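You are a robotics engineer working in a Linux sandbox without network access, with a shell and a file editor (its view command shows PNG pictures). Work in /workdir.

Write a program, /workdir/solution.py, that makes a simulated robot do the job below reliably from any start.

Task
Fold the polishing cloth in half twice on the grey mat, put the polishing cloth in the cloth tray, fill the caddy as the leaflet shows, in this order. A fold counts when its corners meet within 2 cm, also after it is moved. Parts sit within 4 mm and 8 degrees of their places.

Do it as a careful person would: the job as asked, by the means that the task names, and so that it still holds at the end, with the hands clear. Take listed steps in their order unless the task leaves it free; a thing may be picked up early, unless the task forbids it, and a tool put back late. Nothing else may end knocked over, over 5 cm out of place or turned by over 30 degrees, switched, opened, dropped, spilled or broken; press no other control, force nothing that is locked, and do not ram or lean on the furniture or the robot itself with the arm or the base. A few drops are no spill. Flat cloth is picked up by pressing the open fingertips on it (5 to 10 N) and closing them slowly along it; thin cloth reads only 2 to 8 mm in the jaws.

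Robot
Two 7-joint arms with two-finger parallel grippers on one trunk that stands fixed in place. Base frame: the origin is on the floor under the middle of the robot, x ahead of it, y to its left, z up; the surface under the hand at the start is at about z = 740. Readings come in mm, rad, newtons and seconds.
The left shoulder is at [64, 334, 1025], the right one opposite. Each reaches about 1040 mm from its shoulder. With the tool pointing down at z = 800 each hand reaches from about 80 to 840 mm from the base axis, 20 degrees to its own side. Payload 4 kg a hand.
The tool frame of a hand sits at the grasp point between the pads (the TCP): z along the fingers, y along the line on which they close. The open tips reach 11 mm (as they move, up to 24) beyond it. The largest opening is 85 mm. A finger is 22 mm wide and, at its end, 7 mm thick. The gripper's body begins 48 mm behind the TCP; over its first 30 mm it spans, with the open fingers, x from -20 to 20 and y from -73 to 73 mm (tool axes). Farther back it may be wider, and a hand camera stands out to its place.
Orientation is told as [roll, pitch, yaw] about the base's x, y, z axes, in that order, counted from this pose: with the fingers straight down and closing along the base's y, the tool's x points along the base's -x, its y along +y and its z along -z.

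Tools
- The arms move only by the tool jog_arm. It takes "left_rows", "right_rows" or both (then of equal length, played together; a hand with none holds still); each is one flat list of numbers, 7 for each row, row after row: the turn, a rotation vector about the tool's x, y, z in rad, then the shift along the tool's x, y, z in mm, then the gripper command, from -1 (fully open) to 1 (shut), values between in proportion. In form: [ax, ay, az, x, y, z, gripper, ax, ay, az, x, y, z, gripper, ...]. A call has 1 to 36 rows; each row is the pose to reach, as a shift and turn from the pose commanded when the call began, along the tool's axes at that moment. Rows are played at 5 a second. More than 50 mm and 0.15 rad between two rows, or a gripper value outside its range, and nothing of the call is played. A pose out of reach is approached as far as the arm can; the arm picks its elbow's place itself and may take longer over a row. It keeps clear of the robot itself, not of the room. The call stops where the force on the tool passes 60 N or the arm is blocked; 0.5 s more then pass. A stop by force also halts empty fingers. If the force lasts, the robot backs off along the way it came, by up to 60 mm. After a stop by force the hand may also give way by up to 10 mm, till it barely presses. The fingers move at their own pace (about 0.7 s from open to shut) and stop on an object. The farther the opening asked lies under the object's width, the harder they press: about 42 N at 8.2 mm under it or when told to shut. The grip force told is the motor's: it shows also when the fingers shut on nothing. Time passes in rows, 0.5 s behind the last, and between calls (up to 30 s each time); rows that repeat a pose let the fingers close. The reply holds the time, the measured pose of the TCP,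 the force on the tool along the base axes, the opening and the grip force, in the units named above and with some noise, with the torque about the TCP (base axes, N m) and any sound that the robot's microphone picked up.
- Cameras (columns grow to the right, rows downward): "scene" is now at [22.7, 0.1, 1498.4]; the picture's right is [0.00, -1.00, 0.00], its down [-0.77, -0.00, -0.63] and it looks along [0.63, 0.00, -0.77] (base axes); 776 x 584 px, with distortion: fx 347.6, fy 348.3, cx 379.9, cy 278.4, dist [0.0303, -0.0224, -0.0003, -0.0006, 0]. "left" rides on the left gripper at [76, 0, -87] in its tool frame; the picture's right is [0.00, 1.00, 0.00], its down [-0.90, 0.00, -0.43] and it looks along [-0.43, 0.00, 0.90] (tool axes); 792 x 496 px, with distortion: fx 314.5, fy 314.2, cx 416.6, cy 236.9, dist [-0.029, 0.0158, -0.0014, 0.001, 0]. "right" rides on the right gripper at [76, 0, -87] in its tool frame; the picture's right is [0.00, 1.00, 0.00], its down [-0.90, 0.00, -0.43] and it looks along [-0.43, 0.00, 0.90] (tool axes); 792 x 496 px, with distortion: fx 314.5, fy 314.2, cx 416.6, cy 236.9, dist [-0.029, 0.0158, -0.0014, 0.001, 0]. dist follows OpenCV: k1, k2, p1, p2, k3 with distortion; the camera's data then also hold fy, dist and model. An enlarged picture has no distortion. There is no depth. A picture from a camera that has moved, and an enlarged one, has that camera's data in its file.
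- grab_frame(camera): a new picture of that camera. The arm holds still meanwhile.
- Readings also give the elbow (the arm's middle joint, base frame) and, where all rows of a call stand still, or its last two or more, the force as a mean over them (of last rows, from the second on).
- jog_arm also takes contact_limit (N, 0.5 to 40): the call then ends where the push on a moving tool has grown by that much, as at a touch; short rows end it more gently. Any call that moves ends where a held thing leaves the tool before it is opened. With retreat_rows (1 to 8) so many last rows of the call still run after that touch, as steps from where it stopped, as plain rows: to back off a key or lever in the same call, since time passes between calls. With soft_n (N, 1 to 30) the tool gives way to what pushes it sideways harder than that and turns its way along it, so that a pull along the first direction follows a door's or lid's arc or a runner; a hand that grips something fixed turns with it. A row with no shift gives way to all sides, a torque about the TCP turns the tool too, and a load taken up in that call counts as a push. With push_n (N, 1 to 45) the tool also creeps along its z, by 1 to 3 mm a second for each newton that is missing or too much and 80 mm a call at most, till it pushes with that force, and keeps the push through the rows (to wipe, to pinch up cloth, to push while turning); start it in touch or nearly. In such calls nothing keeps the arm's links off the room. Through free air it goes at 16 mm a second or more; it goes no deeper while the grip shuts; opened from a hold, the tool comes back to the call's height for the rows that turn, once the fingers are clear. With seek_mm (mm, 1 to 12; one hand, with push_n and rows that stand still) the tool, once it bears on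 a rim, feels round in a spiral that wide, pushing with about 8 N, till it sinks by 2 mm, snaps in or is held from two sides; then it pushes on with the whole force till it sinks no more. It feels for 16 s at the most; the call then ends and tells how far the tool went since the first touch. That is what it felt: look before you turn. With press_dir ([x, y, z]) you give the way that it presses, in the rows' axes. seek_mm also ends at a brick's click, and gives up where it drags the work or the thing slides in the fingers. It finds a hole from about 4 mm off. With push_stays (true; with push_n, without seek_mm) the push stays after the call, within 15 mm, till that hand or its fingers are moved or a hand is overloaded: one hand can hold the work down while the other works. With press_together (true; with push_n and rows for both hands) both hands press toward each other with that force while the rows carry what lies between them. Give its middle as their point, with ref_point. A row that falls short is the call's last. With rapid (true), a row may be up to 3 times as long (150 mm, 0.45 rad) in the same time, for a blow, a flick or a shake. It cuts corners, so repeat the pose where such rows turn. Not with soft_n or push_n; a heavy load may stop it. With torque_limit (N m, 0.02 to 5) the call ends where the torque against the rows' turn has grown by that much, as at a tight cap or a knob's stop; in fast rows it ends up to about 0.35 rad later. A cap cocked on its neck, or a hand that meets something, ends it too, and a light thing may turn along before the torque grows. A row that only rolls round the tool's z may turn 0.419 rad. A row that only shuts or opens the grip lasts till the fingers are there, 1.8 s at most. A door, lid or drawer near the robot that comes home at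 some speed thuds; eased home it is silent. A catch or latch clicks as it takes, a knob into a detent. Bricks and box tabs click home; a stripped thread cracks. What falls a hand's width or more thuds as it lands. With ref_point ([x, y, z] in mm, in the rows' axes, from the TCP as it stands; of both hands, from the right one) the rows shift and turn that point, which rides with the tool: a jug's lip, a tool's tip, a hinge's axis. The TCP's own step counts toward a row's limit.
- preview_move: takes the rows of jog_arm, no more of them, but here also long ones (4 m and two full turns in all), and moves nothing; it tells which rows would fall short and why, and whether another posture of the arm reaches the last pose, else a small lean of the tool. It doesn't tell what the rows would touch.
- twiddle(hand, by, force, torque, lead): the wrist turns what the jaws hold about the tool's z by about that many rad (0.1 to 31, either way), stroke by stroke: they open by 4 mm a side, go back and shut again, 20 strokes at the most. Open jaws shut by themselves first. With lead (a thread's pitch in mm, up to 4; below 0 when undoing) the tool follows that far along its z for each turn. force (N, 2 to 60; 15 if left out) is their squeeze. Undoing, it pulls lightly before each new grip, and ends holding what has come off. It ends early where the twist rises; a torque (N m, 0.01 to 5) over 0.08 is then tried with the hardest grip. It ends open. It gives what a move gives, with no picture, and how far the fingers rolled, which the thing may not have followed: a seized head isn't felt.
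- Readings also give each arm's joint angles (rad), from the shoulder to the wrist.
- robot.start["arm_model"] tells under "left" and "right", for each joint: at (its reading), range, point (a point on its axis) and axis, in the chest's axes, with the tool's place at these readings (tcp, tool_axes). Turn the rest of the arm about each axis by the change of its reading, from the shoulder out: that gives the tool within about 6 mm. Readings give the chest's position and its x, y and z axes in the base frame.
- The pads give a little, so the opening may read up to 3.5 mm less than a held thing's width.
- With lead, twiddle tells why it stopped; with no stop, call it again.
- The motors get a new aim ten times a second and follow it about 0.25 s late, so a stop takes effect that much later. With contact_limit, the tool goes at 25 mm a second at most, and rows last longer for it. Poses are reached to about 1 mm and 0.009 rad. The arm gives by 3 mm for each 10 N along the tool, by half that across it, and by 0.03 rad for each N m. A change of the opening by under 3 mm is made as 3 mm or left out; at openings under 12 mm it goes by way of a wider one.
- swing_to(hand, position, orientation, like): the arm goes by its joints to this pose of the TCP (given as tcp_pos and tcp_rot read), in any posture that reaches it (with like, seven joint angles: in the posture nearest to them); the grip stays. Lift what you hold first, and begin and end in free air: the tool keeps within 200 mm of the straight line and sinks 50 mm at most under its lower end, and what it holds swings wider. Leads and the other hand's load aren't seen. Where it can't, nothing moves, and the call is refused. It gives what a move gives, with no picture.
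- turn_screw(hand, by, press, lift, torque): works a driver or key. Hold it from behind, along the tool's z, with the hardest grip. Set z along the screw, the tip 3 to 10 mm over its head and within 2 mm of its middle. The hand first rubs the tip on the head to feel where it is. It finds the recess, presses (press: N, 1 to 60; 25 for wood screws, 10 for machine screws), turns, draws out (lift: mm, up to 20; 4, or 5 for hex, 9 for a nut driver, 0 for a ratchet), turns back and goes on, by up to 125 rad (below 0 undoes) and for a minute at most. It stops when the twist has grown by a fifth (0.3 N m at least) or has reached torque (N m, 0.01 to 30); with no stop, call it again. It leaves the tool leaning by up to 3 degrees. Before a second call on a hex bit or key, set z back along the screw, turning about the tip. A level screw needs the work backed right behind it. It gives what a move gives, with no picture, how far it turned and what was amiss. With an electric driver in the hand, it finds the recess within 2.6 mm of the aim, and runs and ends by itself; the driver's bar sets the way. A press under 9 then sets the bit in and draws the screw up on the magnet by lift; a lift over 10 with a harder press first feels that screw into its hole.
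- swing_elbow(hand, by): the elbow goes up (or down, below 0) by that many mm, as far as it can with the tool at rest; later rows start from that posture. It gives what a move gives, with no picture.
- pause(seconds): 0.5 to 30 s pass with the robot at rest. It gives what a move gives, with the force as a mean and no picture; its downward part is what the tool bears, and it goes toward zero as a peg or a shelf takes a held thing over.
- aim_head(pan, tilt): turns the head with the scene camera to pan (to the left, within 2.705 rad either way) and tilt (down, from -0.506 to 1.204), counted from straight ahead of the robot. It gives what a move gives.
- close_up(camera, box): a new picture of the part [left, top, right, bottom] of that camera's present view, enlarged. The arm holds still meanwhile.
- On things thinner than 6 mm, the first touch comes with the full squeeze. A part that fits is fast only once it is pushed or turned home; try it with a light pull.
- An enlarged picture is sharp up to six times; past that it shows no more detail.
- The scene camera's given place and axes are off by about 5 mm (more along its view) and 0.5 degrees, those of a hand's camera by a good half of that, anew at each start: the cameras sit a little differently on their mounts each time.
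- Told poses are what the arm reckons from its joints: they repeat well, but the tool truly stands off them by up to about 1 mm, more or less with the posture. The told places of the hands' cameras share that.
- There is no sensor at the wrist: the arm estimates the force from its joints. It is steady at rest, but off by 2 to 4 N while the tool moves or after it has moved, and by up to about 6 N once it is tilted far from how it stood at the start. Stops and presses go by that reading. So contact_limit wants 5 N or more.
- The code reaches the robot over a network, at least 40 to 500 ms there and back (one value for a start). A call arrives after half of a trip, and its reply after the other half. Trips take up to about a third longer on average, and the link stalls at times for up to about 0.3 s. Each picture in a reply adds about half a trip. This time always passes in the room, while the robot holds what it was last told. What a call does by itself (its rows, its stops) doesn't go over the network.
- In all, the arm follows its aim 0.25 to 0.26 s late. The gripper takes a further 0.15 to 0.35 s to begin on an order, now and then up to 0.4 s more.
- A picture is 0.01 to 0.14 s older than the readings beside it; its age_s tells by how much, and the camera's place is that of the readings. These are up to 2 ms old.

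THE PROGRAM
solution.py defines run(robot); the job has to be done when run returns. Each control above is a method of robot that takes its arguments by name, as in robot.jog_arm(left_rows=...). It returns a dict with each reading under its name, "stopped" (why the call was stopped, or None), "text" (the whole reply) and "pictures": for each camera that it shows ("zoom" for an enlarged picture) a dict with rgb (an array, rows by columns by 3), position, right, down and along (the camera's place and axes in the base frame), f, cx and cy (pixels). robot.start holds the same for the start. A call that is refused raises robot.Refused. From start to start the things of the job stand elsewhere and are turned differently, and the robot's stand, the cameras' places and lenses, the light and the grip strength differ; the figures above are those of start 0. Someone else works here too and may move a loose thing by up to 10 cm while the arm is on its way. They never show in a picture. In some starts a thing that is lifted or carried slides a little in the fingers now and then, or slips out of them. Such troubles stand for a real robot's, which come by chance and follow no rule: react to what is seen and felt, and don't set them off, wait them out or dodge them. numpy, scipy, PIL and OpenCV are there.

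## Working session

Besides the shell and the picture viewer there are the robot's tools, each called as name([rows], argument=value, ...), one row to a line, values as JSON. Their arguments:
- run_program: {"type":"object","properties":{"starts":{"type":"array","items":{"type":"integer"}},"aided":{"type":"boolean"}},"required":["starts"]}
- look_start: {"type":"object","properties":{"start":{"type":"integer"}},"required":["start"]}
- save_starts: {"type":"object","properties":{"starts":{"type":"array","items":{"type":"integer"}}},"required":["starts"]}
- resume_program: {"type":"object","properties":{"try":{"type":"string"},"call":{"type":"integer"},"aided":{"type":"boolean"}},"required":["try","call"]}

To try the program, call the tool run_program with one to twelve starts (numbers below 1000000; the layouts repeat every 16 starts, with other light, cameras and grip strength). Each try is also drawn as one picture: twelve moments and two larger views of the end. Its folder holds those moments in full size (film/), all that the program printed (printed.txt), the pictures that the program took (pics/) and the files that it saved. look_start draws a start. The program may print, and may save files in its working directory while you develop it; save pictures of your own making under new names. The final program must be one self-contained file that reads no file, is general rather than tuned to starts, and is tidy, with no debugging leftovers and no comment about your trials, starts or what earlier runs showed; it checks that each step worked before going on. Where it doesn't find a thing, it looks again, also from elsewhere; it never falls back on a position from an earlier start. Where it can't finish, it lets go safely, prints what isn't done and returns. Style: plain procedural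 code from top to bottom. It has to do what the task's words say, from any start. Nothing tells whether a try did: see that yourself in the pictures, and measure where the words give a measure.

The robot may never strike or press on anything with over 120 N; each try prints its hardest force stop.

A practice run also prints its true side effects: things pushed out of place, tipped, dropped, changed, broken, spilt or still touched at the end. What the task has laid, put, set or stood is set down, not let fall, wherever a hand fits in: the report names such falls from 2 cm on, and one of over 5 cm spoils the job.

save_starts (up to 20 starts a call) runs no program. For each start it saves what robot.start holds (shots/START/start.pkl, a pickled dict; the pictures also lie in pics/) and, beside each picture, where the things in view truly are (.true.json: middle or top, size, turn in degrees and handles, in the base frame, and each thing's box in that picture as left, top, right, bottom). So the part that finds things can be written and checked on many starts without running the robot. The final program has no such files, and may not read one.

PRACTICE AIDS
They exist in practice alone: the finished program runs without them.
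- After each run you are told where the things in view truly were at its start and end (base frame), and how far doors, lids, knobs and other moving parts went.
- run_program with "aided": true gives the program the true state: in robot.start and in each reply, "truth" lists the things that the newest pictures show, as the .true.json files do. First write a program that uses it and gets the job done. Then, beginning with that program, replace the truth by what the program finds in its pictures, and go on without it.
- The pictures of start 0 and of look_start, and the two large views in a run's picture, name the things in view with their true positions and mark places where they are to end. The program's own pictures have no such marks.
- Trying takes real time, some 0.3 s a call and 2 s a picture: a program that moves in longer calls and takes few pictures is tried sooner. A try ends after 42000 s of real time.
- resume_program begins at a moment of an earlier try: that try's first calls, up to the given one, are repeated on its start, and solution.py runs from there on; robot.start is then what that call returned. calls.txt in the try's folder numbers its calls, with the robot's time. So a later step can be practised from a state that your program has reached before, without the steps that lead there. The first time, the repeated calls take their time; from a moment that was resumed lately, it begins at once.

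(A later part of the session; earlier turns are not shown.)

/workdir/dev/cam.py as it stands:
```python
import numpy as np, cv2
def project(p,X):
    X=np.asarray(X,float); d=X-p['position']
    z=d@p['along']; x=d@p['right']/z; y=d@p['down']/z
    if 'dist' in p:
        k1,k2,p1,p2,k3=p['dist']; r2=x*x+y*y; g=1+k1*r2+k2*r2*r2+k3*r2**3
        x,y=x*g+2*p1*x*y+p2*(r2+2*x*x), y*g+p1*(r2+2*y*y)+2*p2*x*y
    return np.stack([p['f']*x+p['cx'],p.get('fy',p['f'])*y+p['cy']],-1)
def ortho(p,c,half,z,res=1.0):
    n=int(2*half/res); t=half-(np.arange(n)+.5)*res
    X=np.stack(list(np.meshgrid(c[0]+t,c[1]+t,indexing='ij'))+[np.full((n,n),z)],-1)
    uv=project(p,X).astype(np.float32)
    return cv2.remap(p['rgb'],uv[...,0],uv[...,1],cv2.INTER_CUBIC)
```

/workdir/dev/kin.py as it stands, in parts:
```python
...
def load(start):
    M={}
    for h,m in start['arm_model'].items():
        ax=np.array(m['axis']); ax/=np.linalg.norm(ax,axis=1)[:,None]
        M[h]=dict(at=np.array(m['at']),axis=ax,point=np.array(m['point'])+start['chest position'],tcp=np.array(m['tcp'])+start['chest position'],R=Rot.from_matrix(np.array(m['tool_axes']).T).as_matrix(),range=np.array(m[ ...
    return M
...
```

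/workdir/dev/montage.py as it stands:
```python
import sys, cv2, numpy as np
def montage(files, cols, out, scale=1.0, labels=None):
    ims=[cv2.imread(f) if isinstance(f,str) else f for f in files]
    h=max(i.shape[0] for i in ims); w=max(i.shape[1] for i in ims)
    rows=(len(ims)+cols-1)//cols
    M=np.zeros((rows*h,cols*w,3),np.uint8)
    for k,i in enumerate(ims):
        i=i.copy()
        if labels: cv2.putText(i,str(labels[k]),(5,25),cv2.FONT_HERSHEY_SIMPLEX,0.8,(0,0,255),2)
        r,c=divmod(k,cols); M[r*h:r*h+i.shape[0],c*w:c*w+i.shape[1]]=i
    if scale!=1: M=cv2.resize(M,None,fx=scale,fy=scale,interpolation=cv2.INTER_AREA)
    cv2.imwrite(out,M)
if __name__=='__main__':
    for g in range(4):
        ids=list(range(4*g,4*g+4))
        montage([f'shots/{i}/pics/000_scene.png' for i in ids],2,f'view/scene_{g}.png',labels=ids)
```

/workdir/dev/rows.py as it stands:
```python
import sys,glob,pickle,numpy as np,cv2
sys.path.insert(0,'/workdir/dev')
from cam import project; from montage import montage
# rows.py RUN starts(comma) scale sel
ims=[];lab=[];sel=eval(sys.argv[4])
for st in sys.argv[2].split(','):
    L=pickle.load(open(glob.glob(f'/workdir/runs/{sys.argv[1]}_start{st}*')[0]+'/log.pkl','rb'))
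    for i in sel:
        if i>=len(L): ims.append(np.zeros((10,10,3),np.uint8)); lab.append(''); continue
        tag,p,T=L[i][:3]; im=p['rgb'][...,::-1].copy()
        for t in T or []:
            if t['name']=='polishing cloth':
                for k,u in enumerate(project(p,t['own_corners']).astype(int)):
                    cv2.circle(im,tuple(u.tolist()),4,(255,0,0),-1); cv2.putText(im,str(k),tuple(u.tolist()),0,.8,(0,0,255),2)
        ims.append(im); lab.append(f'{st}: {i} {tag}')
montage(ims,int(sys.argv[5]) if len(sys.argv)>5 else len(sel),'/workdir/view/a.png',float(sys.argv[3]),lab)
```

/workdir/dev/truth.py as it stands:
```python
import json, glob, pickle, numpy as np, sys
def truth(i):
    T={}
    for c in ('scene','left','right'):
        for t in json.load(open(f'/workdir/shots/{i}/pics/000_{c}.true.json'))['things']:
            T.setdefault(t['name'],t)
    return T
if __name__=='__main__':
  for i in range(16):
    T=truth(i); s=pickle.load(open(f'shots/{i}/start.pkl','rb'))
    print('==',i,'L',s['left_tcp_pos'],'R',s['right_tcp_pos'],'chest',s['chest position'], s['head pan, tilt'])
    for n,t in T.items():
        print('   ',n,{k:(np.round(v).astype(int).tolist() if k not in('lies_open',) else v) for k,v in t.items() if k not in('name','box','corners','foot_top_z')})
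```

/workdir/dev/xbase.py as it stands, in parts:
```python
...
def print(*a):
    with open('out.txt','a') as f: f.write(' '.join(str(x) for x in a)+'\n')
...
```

View /workdir/view/a.png

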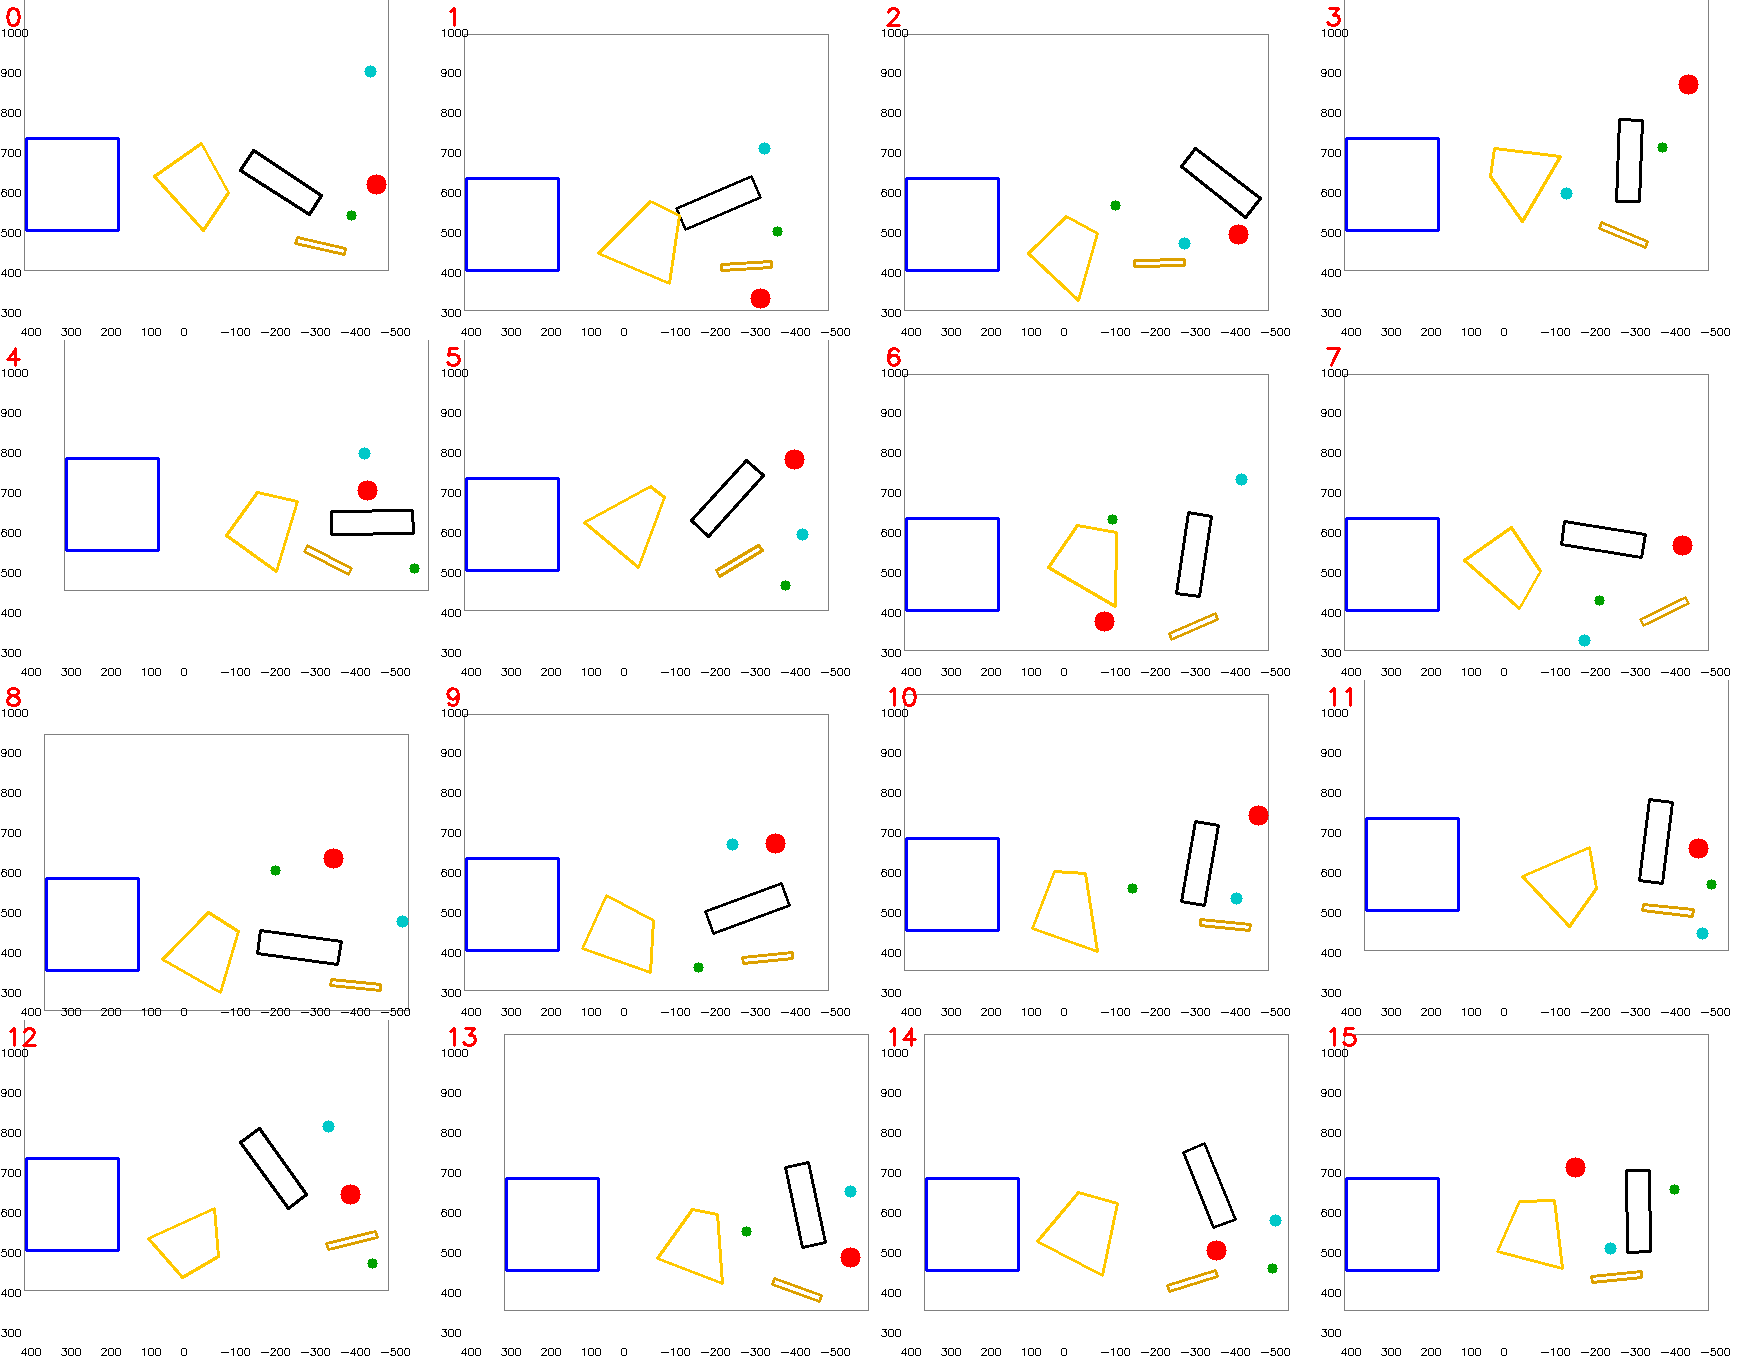

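```bash
cd /workdir && python3 - <<'E'
import sys; sys.path.insert(0,'dev')
from montage import montage
montage([f'shots/{i}/pics/000_{h}.png' for i in (0,3) for h in ('left','right')],2,'view/a.png',1,['0L','0R','3L','3R'])
E
```

```text
(no output)
```

View /workdir/view/a.png

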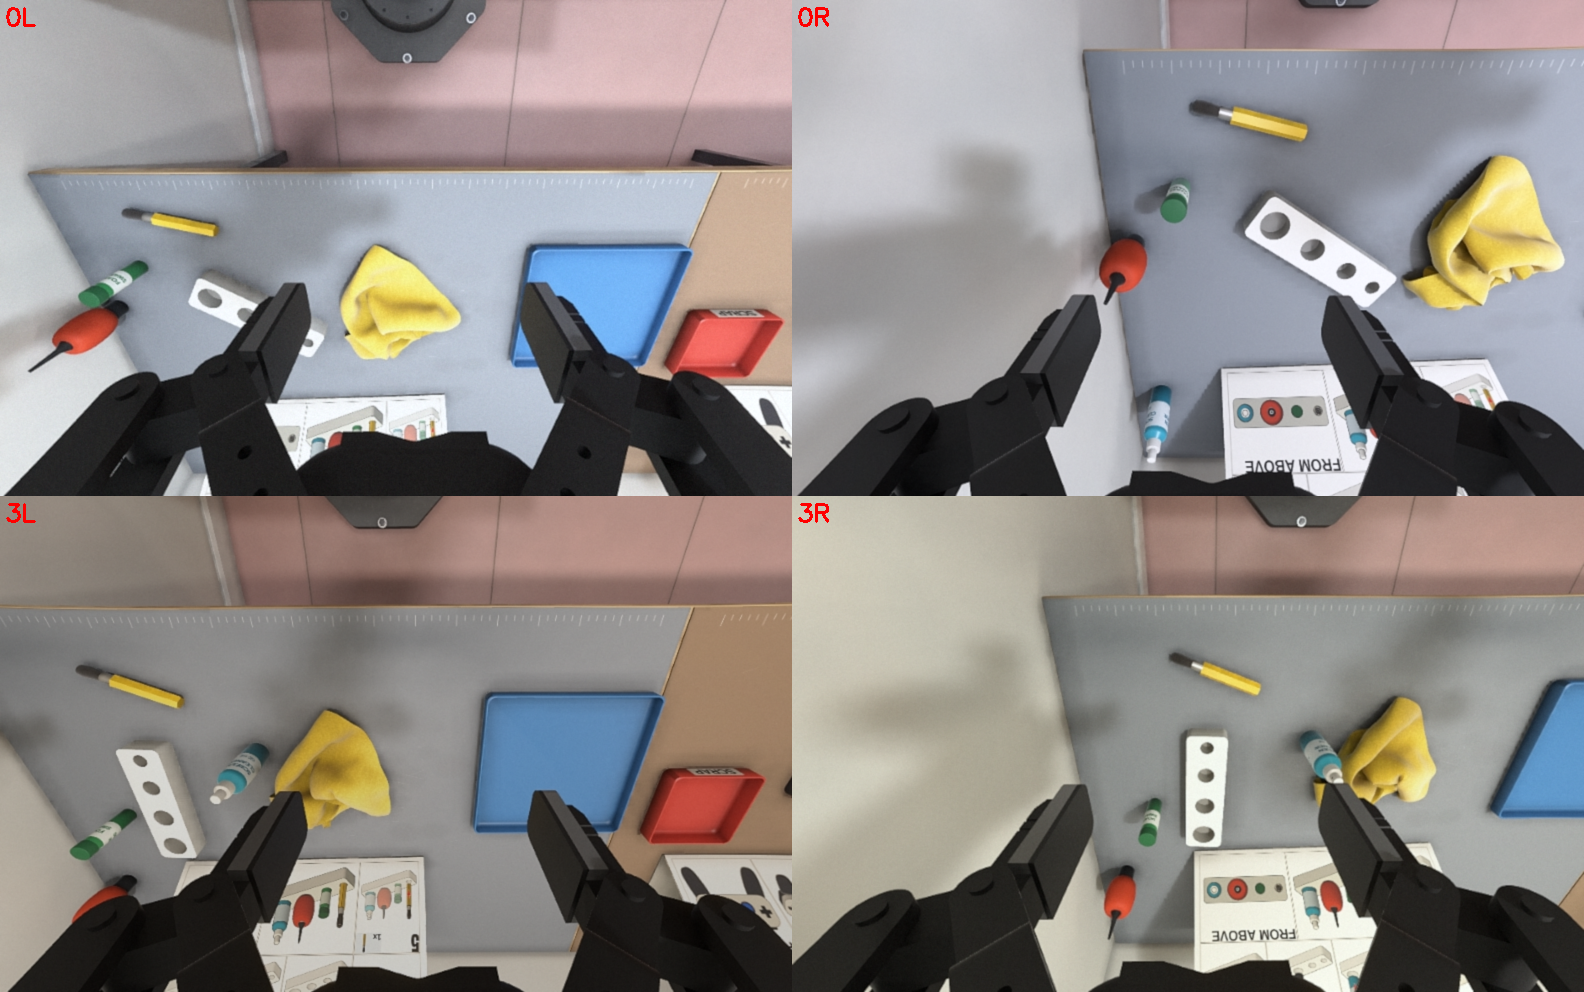

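```bash
cd /workdir && python3 - <<'E'
import re
for l in open('runs/006_start53/out.txt'):
    if 'move' in l:
        t=re.findall(r'\| (\w) p\[(.*?)\].*?e\[(.*?)\]',l)
        print(l[:12],' '.join(f"{h} p{[int(float(x)) for x in p.split(',')]} e[{e}]" for h,p,e in t))
E
cat runs/006_start53/calls.txt | head -8 | cut -c1-300; ls runs/006_start53 runs/006_start53/pics | head -40
```

```text
[7.1 17] mov l p[449, 169, 880] e[216, 206, 1396] r p[449, -99, 880] e[228, -199, 1388]
[9.1 24] mov l p[450, 169, 760] e[291, 176, 1341] r p[450, -99, 760] e[292, -163, 1334]
[10.6 27] mo l p[449, 170, 880] e[214, 205, 1396] r p[450, -100, 879] e[229, -201, 1388]
[13.0 41] mo l p[623, 110, 762] e[366, 147, 1249] r p[521, -16, 763] e[316, -122, 1287]
[14.9 74] mo l p[622, 110, 765] e[365, 148, 1250] r p[521, -13, 768] e[314, -124, 1289]
[19.9 164] m l p[387, 144, 1100] e[59, 349, 1445] r p[388, -143, 1096] e[55, -338, 1445]
[24.3 247] m l p[713, 145, 799] e[346, 177, 1293] r p[714, -146, 798] e[368, -239, 1297]
[28.1 322] m l p[492, 133, 767] e[241, 97, 1325] r p[498, -160, 769] e[210, -41, 1291]
[31.1 378] m l p[491, 128, 770] e[239, 99, 1328] r p[497, -155, 770] e[211, -44, 1295]
[32.3 389] m l p[464, 145, 806] e[193, 113, 1360] r p[469, -172, 808] e[168, -66, 1334]
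[34.4 394] m l p[464, 259, 899] e[139, 250, 1430] r p[466, -259, 900] e[132, -224, 1426]
[39.8 409] m l p[519, 118, 841] e[335, 290, 1341] r p[535, -131, 841] e[312, -234, 1347]
[41.4 426] m l p[519, 119, 764] e[370, 273, 1304] r p[535, -131, 763] e[349, -220, 1310]
[45.2 513] m l p[519, 117, 767] e[369, 274, 1305] r p[536, -131, 766] e[348, -221, 1311]
[47.1 556] m l p[519, 79, 844] e[339, 264, 1333] r p[535, -91, 844] e[312, -211, 1340]
[48.6 589] m l p[519, 118, 770] e[368, 276, 1306] r p[535, -130, 771] e[344, -220, 1315]
[50.2 614] m l p[519, 119, 770] e[368, 276, 1306] r p[535, -131, 770] e[344, -217, 1314]
[51.4 624] m l p[519, 120, 820] e[345, 288, 1331] r p[535, -130, 820] e[322, -228, 1338]
[53.1 627] m l p[469, 260, 899] e[245, 372, 1401] r p[470, -260, 900] e[233, -309, 1408]
1 7.1 s jog_arm
2 9.1 s jog_arm
3 10.6 s jog_arm
4 13.0 s jog_arm
5 14.9 s jog_arm
6 19.9 s jog_arm
7 20.0 s close_up
8 24.3 s jog_arm
runs/006_start53:
calls.txt
film
film.png
log.pkl
out.txt
pics
printed.txt
solution.py

runs/006_start53/pics:
000_left.json
000_left.png
000_right.json
000_right.png
000_scene.json
000_scene.png
010_zoom.json
010_zoom.png
012_zoom.json
012_zoom.png
019_zoom.json
019_zoom.png
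023_zoom.json
023_zoom.png
024_zoom.json
024_zoom.png
027_zoom.json
027_zoom.png
028_zoom.json
028_zoom.png
030_zoom.json
030_zoom.png
036_zoom.json
036_zoom.png
```

```bash
cd /workdir && python3 - <<'E'
import pickle,numpy as np
for i in range(16):
    s=pickle.load(open(f'shots/{i}/start.pkl','rb'))
    print(i,'L',s['left_tcp_pos'],np.round(s['left_tcp_rot'],1),np.round(s['left_joint angles'],1),'R',s['right_tcp_pos'],np.round(s['right_tcp_rot'],1),np.round(s['right_joint angles'],1),s['right_elbow'],s['head pan, tilt'],np.round(s['pictures']['scene']['position']))
print(s.keys())
E
```

```text
0 L [375.3, 22.4, 1057.4] [0. 0. 0.] [ 0.7  0.3 -0.1  1.4  0.   1.4  2.3] R [511.5, -362.3, 1023.5] [ 0. -0.  0.] [ 0.5  0.4  0.9  1.5 -0.4  1.4 -2.7] [227.0, -246.1, 1402.0] [0.0, 0.883] [  23.    0. 1498.]
1 L [374.0, 40.8, 1047.0] [0. 0. 0.] [ 0.6  0.3 -0.1  1.5  0.   1.3  2.4] R [485.5, -376.0, 998.3] [0. 0. 0.] [ 0.7  0.6  1.4  1.6 -0.6  1.4 -2.4] [250.1, -176.0, 1367.1] [-0.082, 0.977] [  17.   -6. 1491.]
2 L [376.1, 11.4, 1052.8] [0. 0. 0.] [ 0.9  0.3  0.1  1.4 -0.   1.4  2.4] R [511.5, -371.7, 1063.7] [-0.  0. -0.] [ 0.6  0.5  1.1  1.4 -0.4  1.5 -2.6] [234.1, -226.0, 1393.4] [-0.073, 0.988] [  16.   -5. 1490.]
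3 L [449.7, 96.1, 1056.0] [0. 0. 0.] [ 0.3  0.4 -0.4  1.4  0.2  1.4  2.5] R [458.8, -291.9, 1075.9] [ 0.  0. -0.] [-0.5  0.3 -0.8  1.5  0.2  1.4  2.8] [164.0, -394.0, 1427.2] [-0.009, 0.799] [ 2.700e+01 -1.000e+00  1.505e+03]
4 L [540.9, -51.9, 1071.7] [0. 0. 0.] [ 0.7  0.8  0.1  0.5 -0.   1.8  2.5] R [507.6, -444.5, 1084.9] [-0. -0.  0.] [ 0.4  0.5  1.   1.3 -0.4  1.6 -2.5] [247.1, -267.9, 1397.0] [-0.209, 0.867] [  22.  -16. 1500.]
5 L [450.9, 91.0, 1058.5] [-0. -0.  0.] [ 0.3  0.4 -0.4  1.4  0.2  1.4  2.5] R [473.4, -375.2, 1002.9] [-0.  0.  0.] [ 0.8  0.6  1.4  1.7 -0.6  1.4 -2.4] [239.1, -174.0, 1372.9] [-0.103, 0.874] [  23.   -8. 1499.]
6 L [451.2, 85.4, 1080.5] [ 0.  0. -0.] [ 0.3  0.4 -0.4  1.3  0.1  1.5  2.5] R [445.1, -312.1, 1093.7] [ 0. -0. -0.] [ 1.   0.3  1.2  1.5 -0.3  1.5 -2.9] [141.0, -232.0, 1426.0] [-0.003, 0.949] [  19.   -0. 1493.]
7 L [375.8, 16.2, 1013.6] [-0. -0.  0.] [ 0.8  0.4  0.1  1.5 -0.   1.3  2.4] R [463.6, -421.8, 1081.4] [0. 0. 0.] [ 0.5  0.3  1.   1.5 -0.3  1.5 -2.6] [187.9, -272.7, 1422.1] [-0.094, 0.997] [  16.   -7. 1490.]
8 L [542.6, -33.3, 1089.0] [0. 0. 0.] [ 0.6  0.8 -0.1  0.5  0.1  1.8  2.5] R [315.5, -335.2, 1047.3] [ 0.  0. -0.] [-1.8 -0.5 -1.1  1.9 -0.5  1.5 -2.3] [95.2, -112.9, 1384.0] [-0.192, 1.021] [  13.  -13. 1488.]
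9 L [452.6, 80.8, 1029.8] [0. 0. 0.] [ 0.3  0.4 -0.4  1.4  0.2  1.3  2.4] R [472.8, -411.8, 1038.5] [ 0. -0. -0.] [ 0.7  0.6  1.4  1.6 -0.6  1.5 -2.4] [247.9, -192.8, 1375.0] [-0.07, 0.972] [  17.   -5. 1492.]
10 L [376.0, 8.1, 1023.5] [ 0.  0. -0.] [ 0.7  0.4 -0.1  1.5  0.   1.3  2.3] R [502.2, -387.9, 998.6] [ 0.  0. -0.] [ 0.6  0.6  1.3  1.6 -0.6  1.4 -2.4] [267.0, -186.0, 1362.1] [-0.103, 0.944] [  19.   -8. 1494.]
11 L [375.9, -6.3, 1039.6] [0. 0. 0.] [ 0.8  0.4 -0.1  1.4  0.   1.4  2.3] R [431.3, -421.8, 1094.7] [0. 0. 0.] [ 0.4  0.2  0.9  1.5 -0.2  1.5 -2.7] [144.2, -297.8, 1436.1] [-0.117, 0.93] [  19.   -9. 1495.]
12 L [542.5, 26.9, 1071.5] [0. 0. 0.] [ 0.5  0.7 -0.2  0.8  0.1  1.6  2.5] R [497.4, -413.9, 1037.5] [ 0. -0.  0.] [ 0.5  0.5  1.1  1.5 -0.4  1.4 -2.5] [240.0, -239.1, 1394.0] [-0.106, 0.913] [  20.   -8. 1496.]
13 L [376.6, -13.5, 995.6] [-0.  0.  0.] [ 0.8  0.4 -0.1  1.5  0.   1.2  2.3] R [412.5, -503.4, 1093.5] [0. 0. 0.] [ 0.1  0.2  0.7  1.5 -0.1  1.5 -2.5] [155.1, -326.1, 1435.0] [-0.204, 0.979] [  15.  -15. 1491.]
14 L [542.8, -18.3, 1068.9] [0. 0. 0.] [ 0.6  0.7 -0.   0.7  0.   1.7  2.5] R [417.8, -407.7, 993.2] [0. 0. 0.] [ 0.8  0.5  1.5  1.8 -0.5  1.3 -2.3] [206.1, -195.1, 1396.1] [-0.124, 0.949] [  18.   -9. 1493.]
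15 L [458.4, 37.3, 992.1] [0. 0. 0.] [ 0.6  0.5 -0.1  1.4  0.   1.3  2.5] R [493.8, -385.9, 984.2] [0. 0. 0.] [ 0.5  0.5  0.9  1.6 -0.4  1.2 -2.6] [232.1, -248.1, 1400.1] [-0.105, 0.927] [  20.   -8. 1495.]
dict_keys(['stopped', 'text', 'clock', 'left_tcp_pos', 'left_tcp_rot', 'left_wrist_force', 'left_ft_torque', 'left_gripper_width', 'left_finger_force', 'left_joint angles', 'left_elbow', 'right_tcp_pos', 'right_tcp_rot', 'right_wrist_force', 'right_ft_torque', 'right_gripper_width', 'right_finger_force', 'right_joint angles', 'right_elbow', 'chest position', 'chest axes', 'head pan, tilt', 'pictures', 'arm_model'])
```

```bash
cd /workdir
python3 - <<'E'
import pickle,sys
L=pickle.load(open('/workdir/runs/006_start53/log.pkl','rb'))
print([(i,l[0]) for i,l in enumerate(L)])
E
python3 dev/rows.py 006 53,69 1 "[2,3,5]" 2
```

```text
[(0, 'hang'), (1, 'laid'), (2, 'fold1'), (3, 'p open'), (4, 'p open'), (5, 'p shut'), (6, 'p shut'), (7, 'lifted'), (8, 'back')]
```

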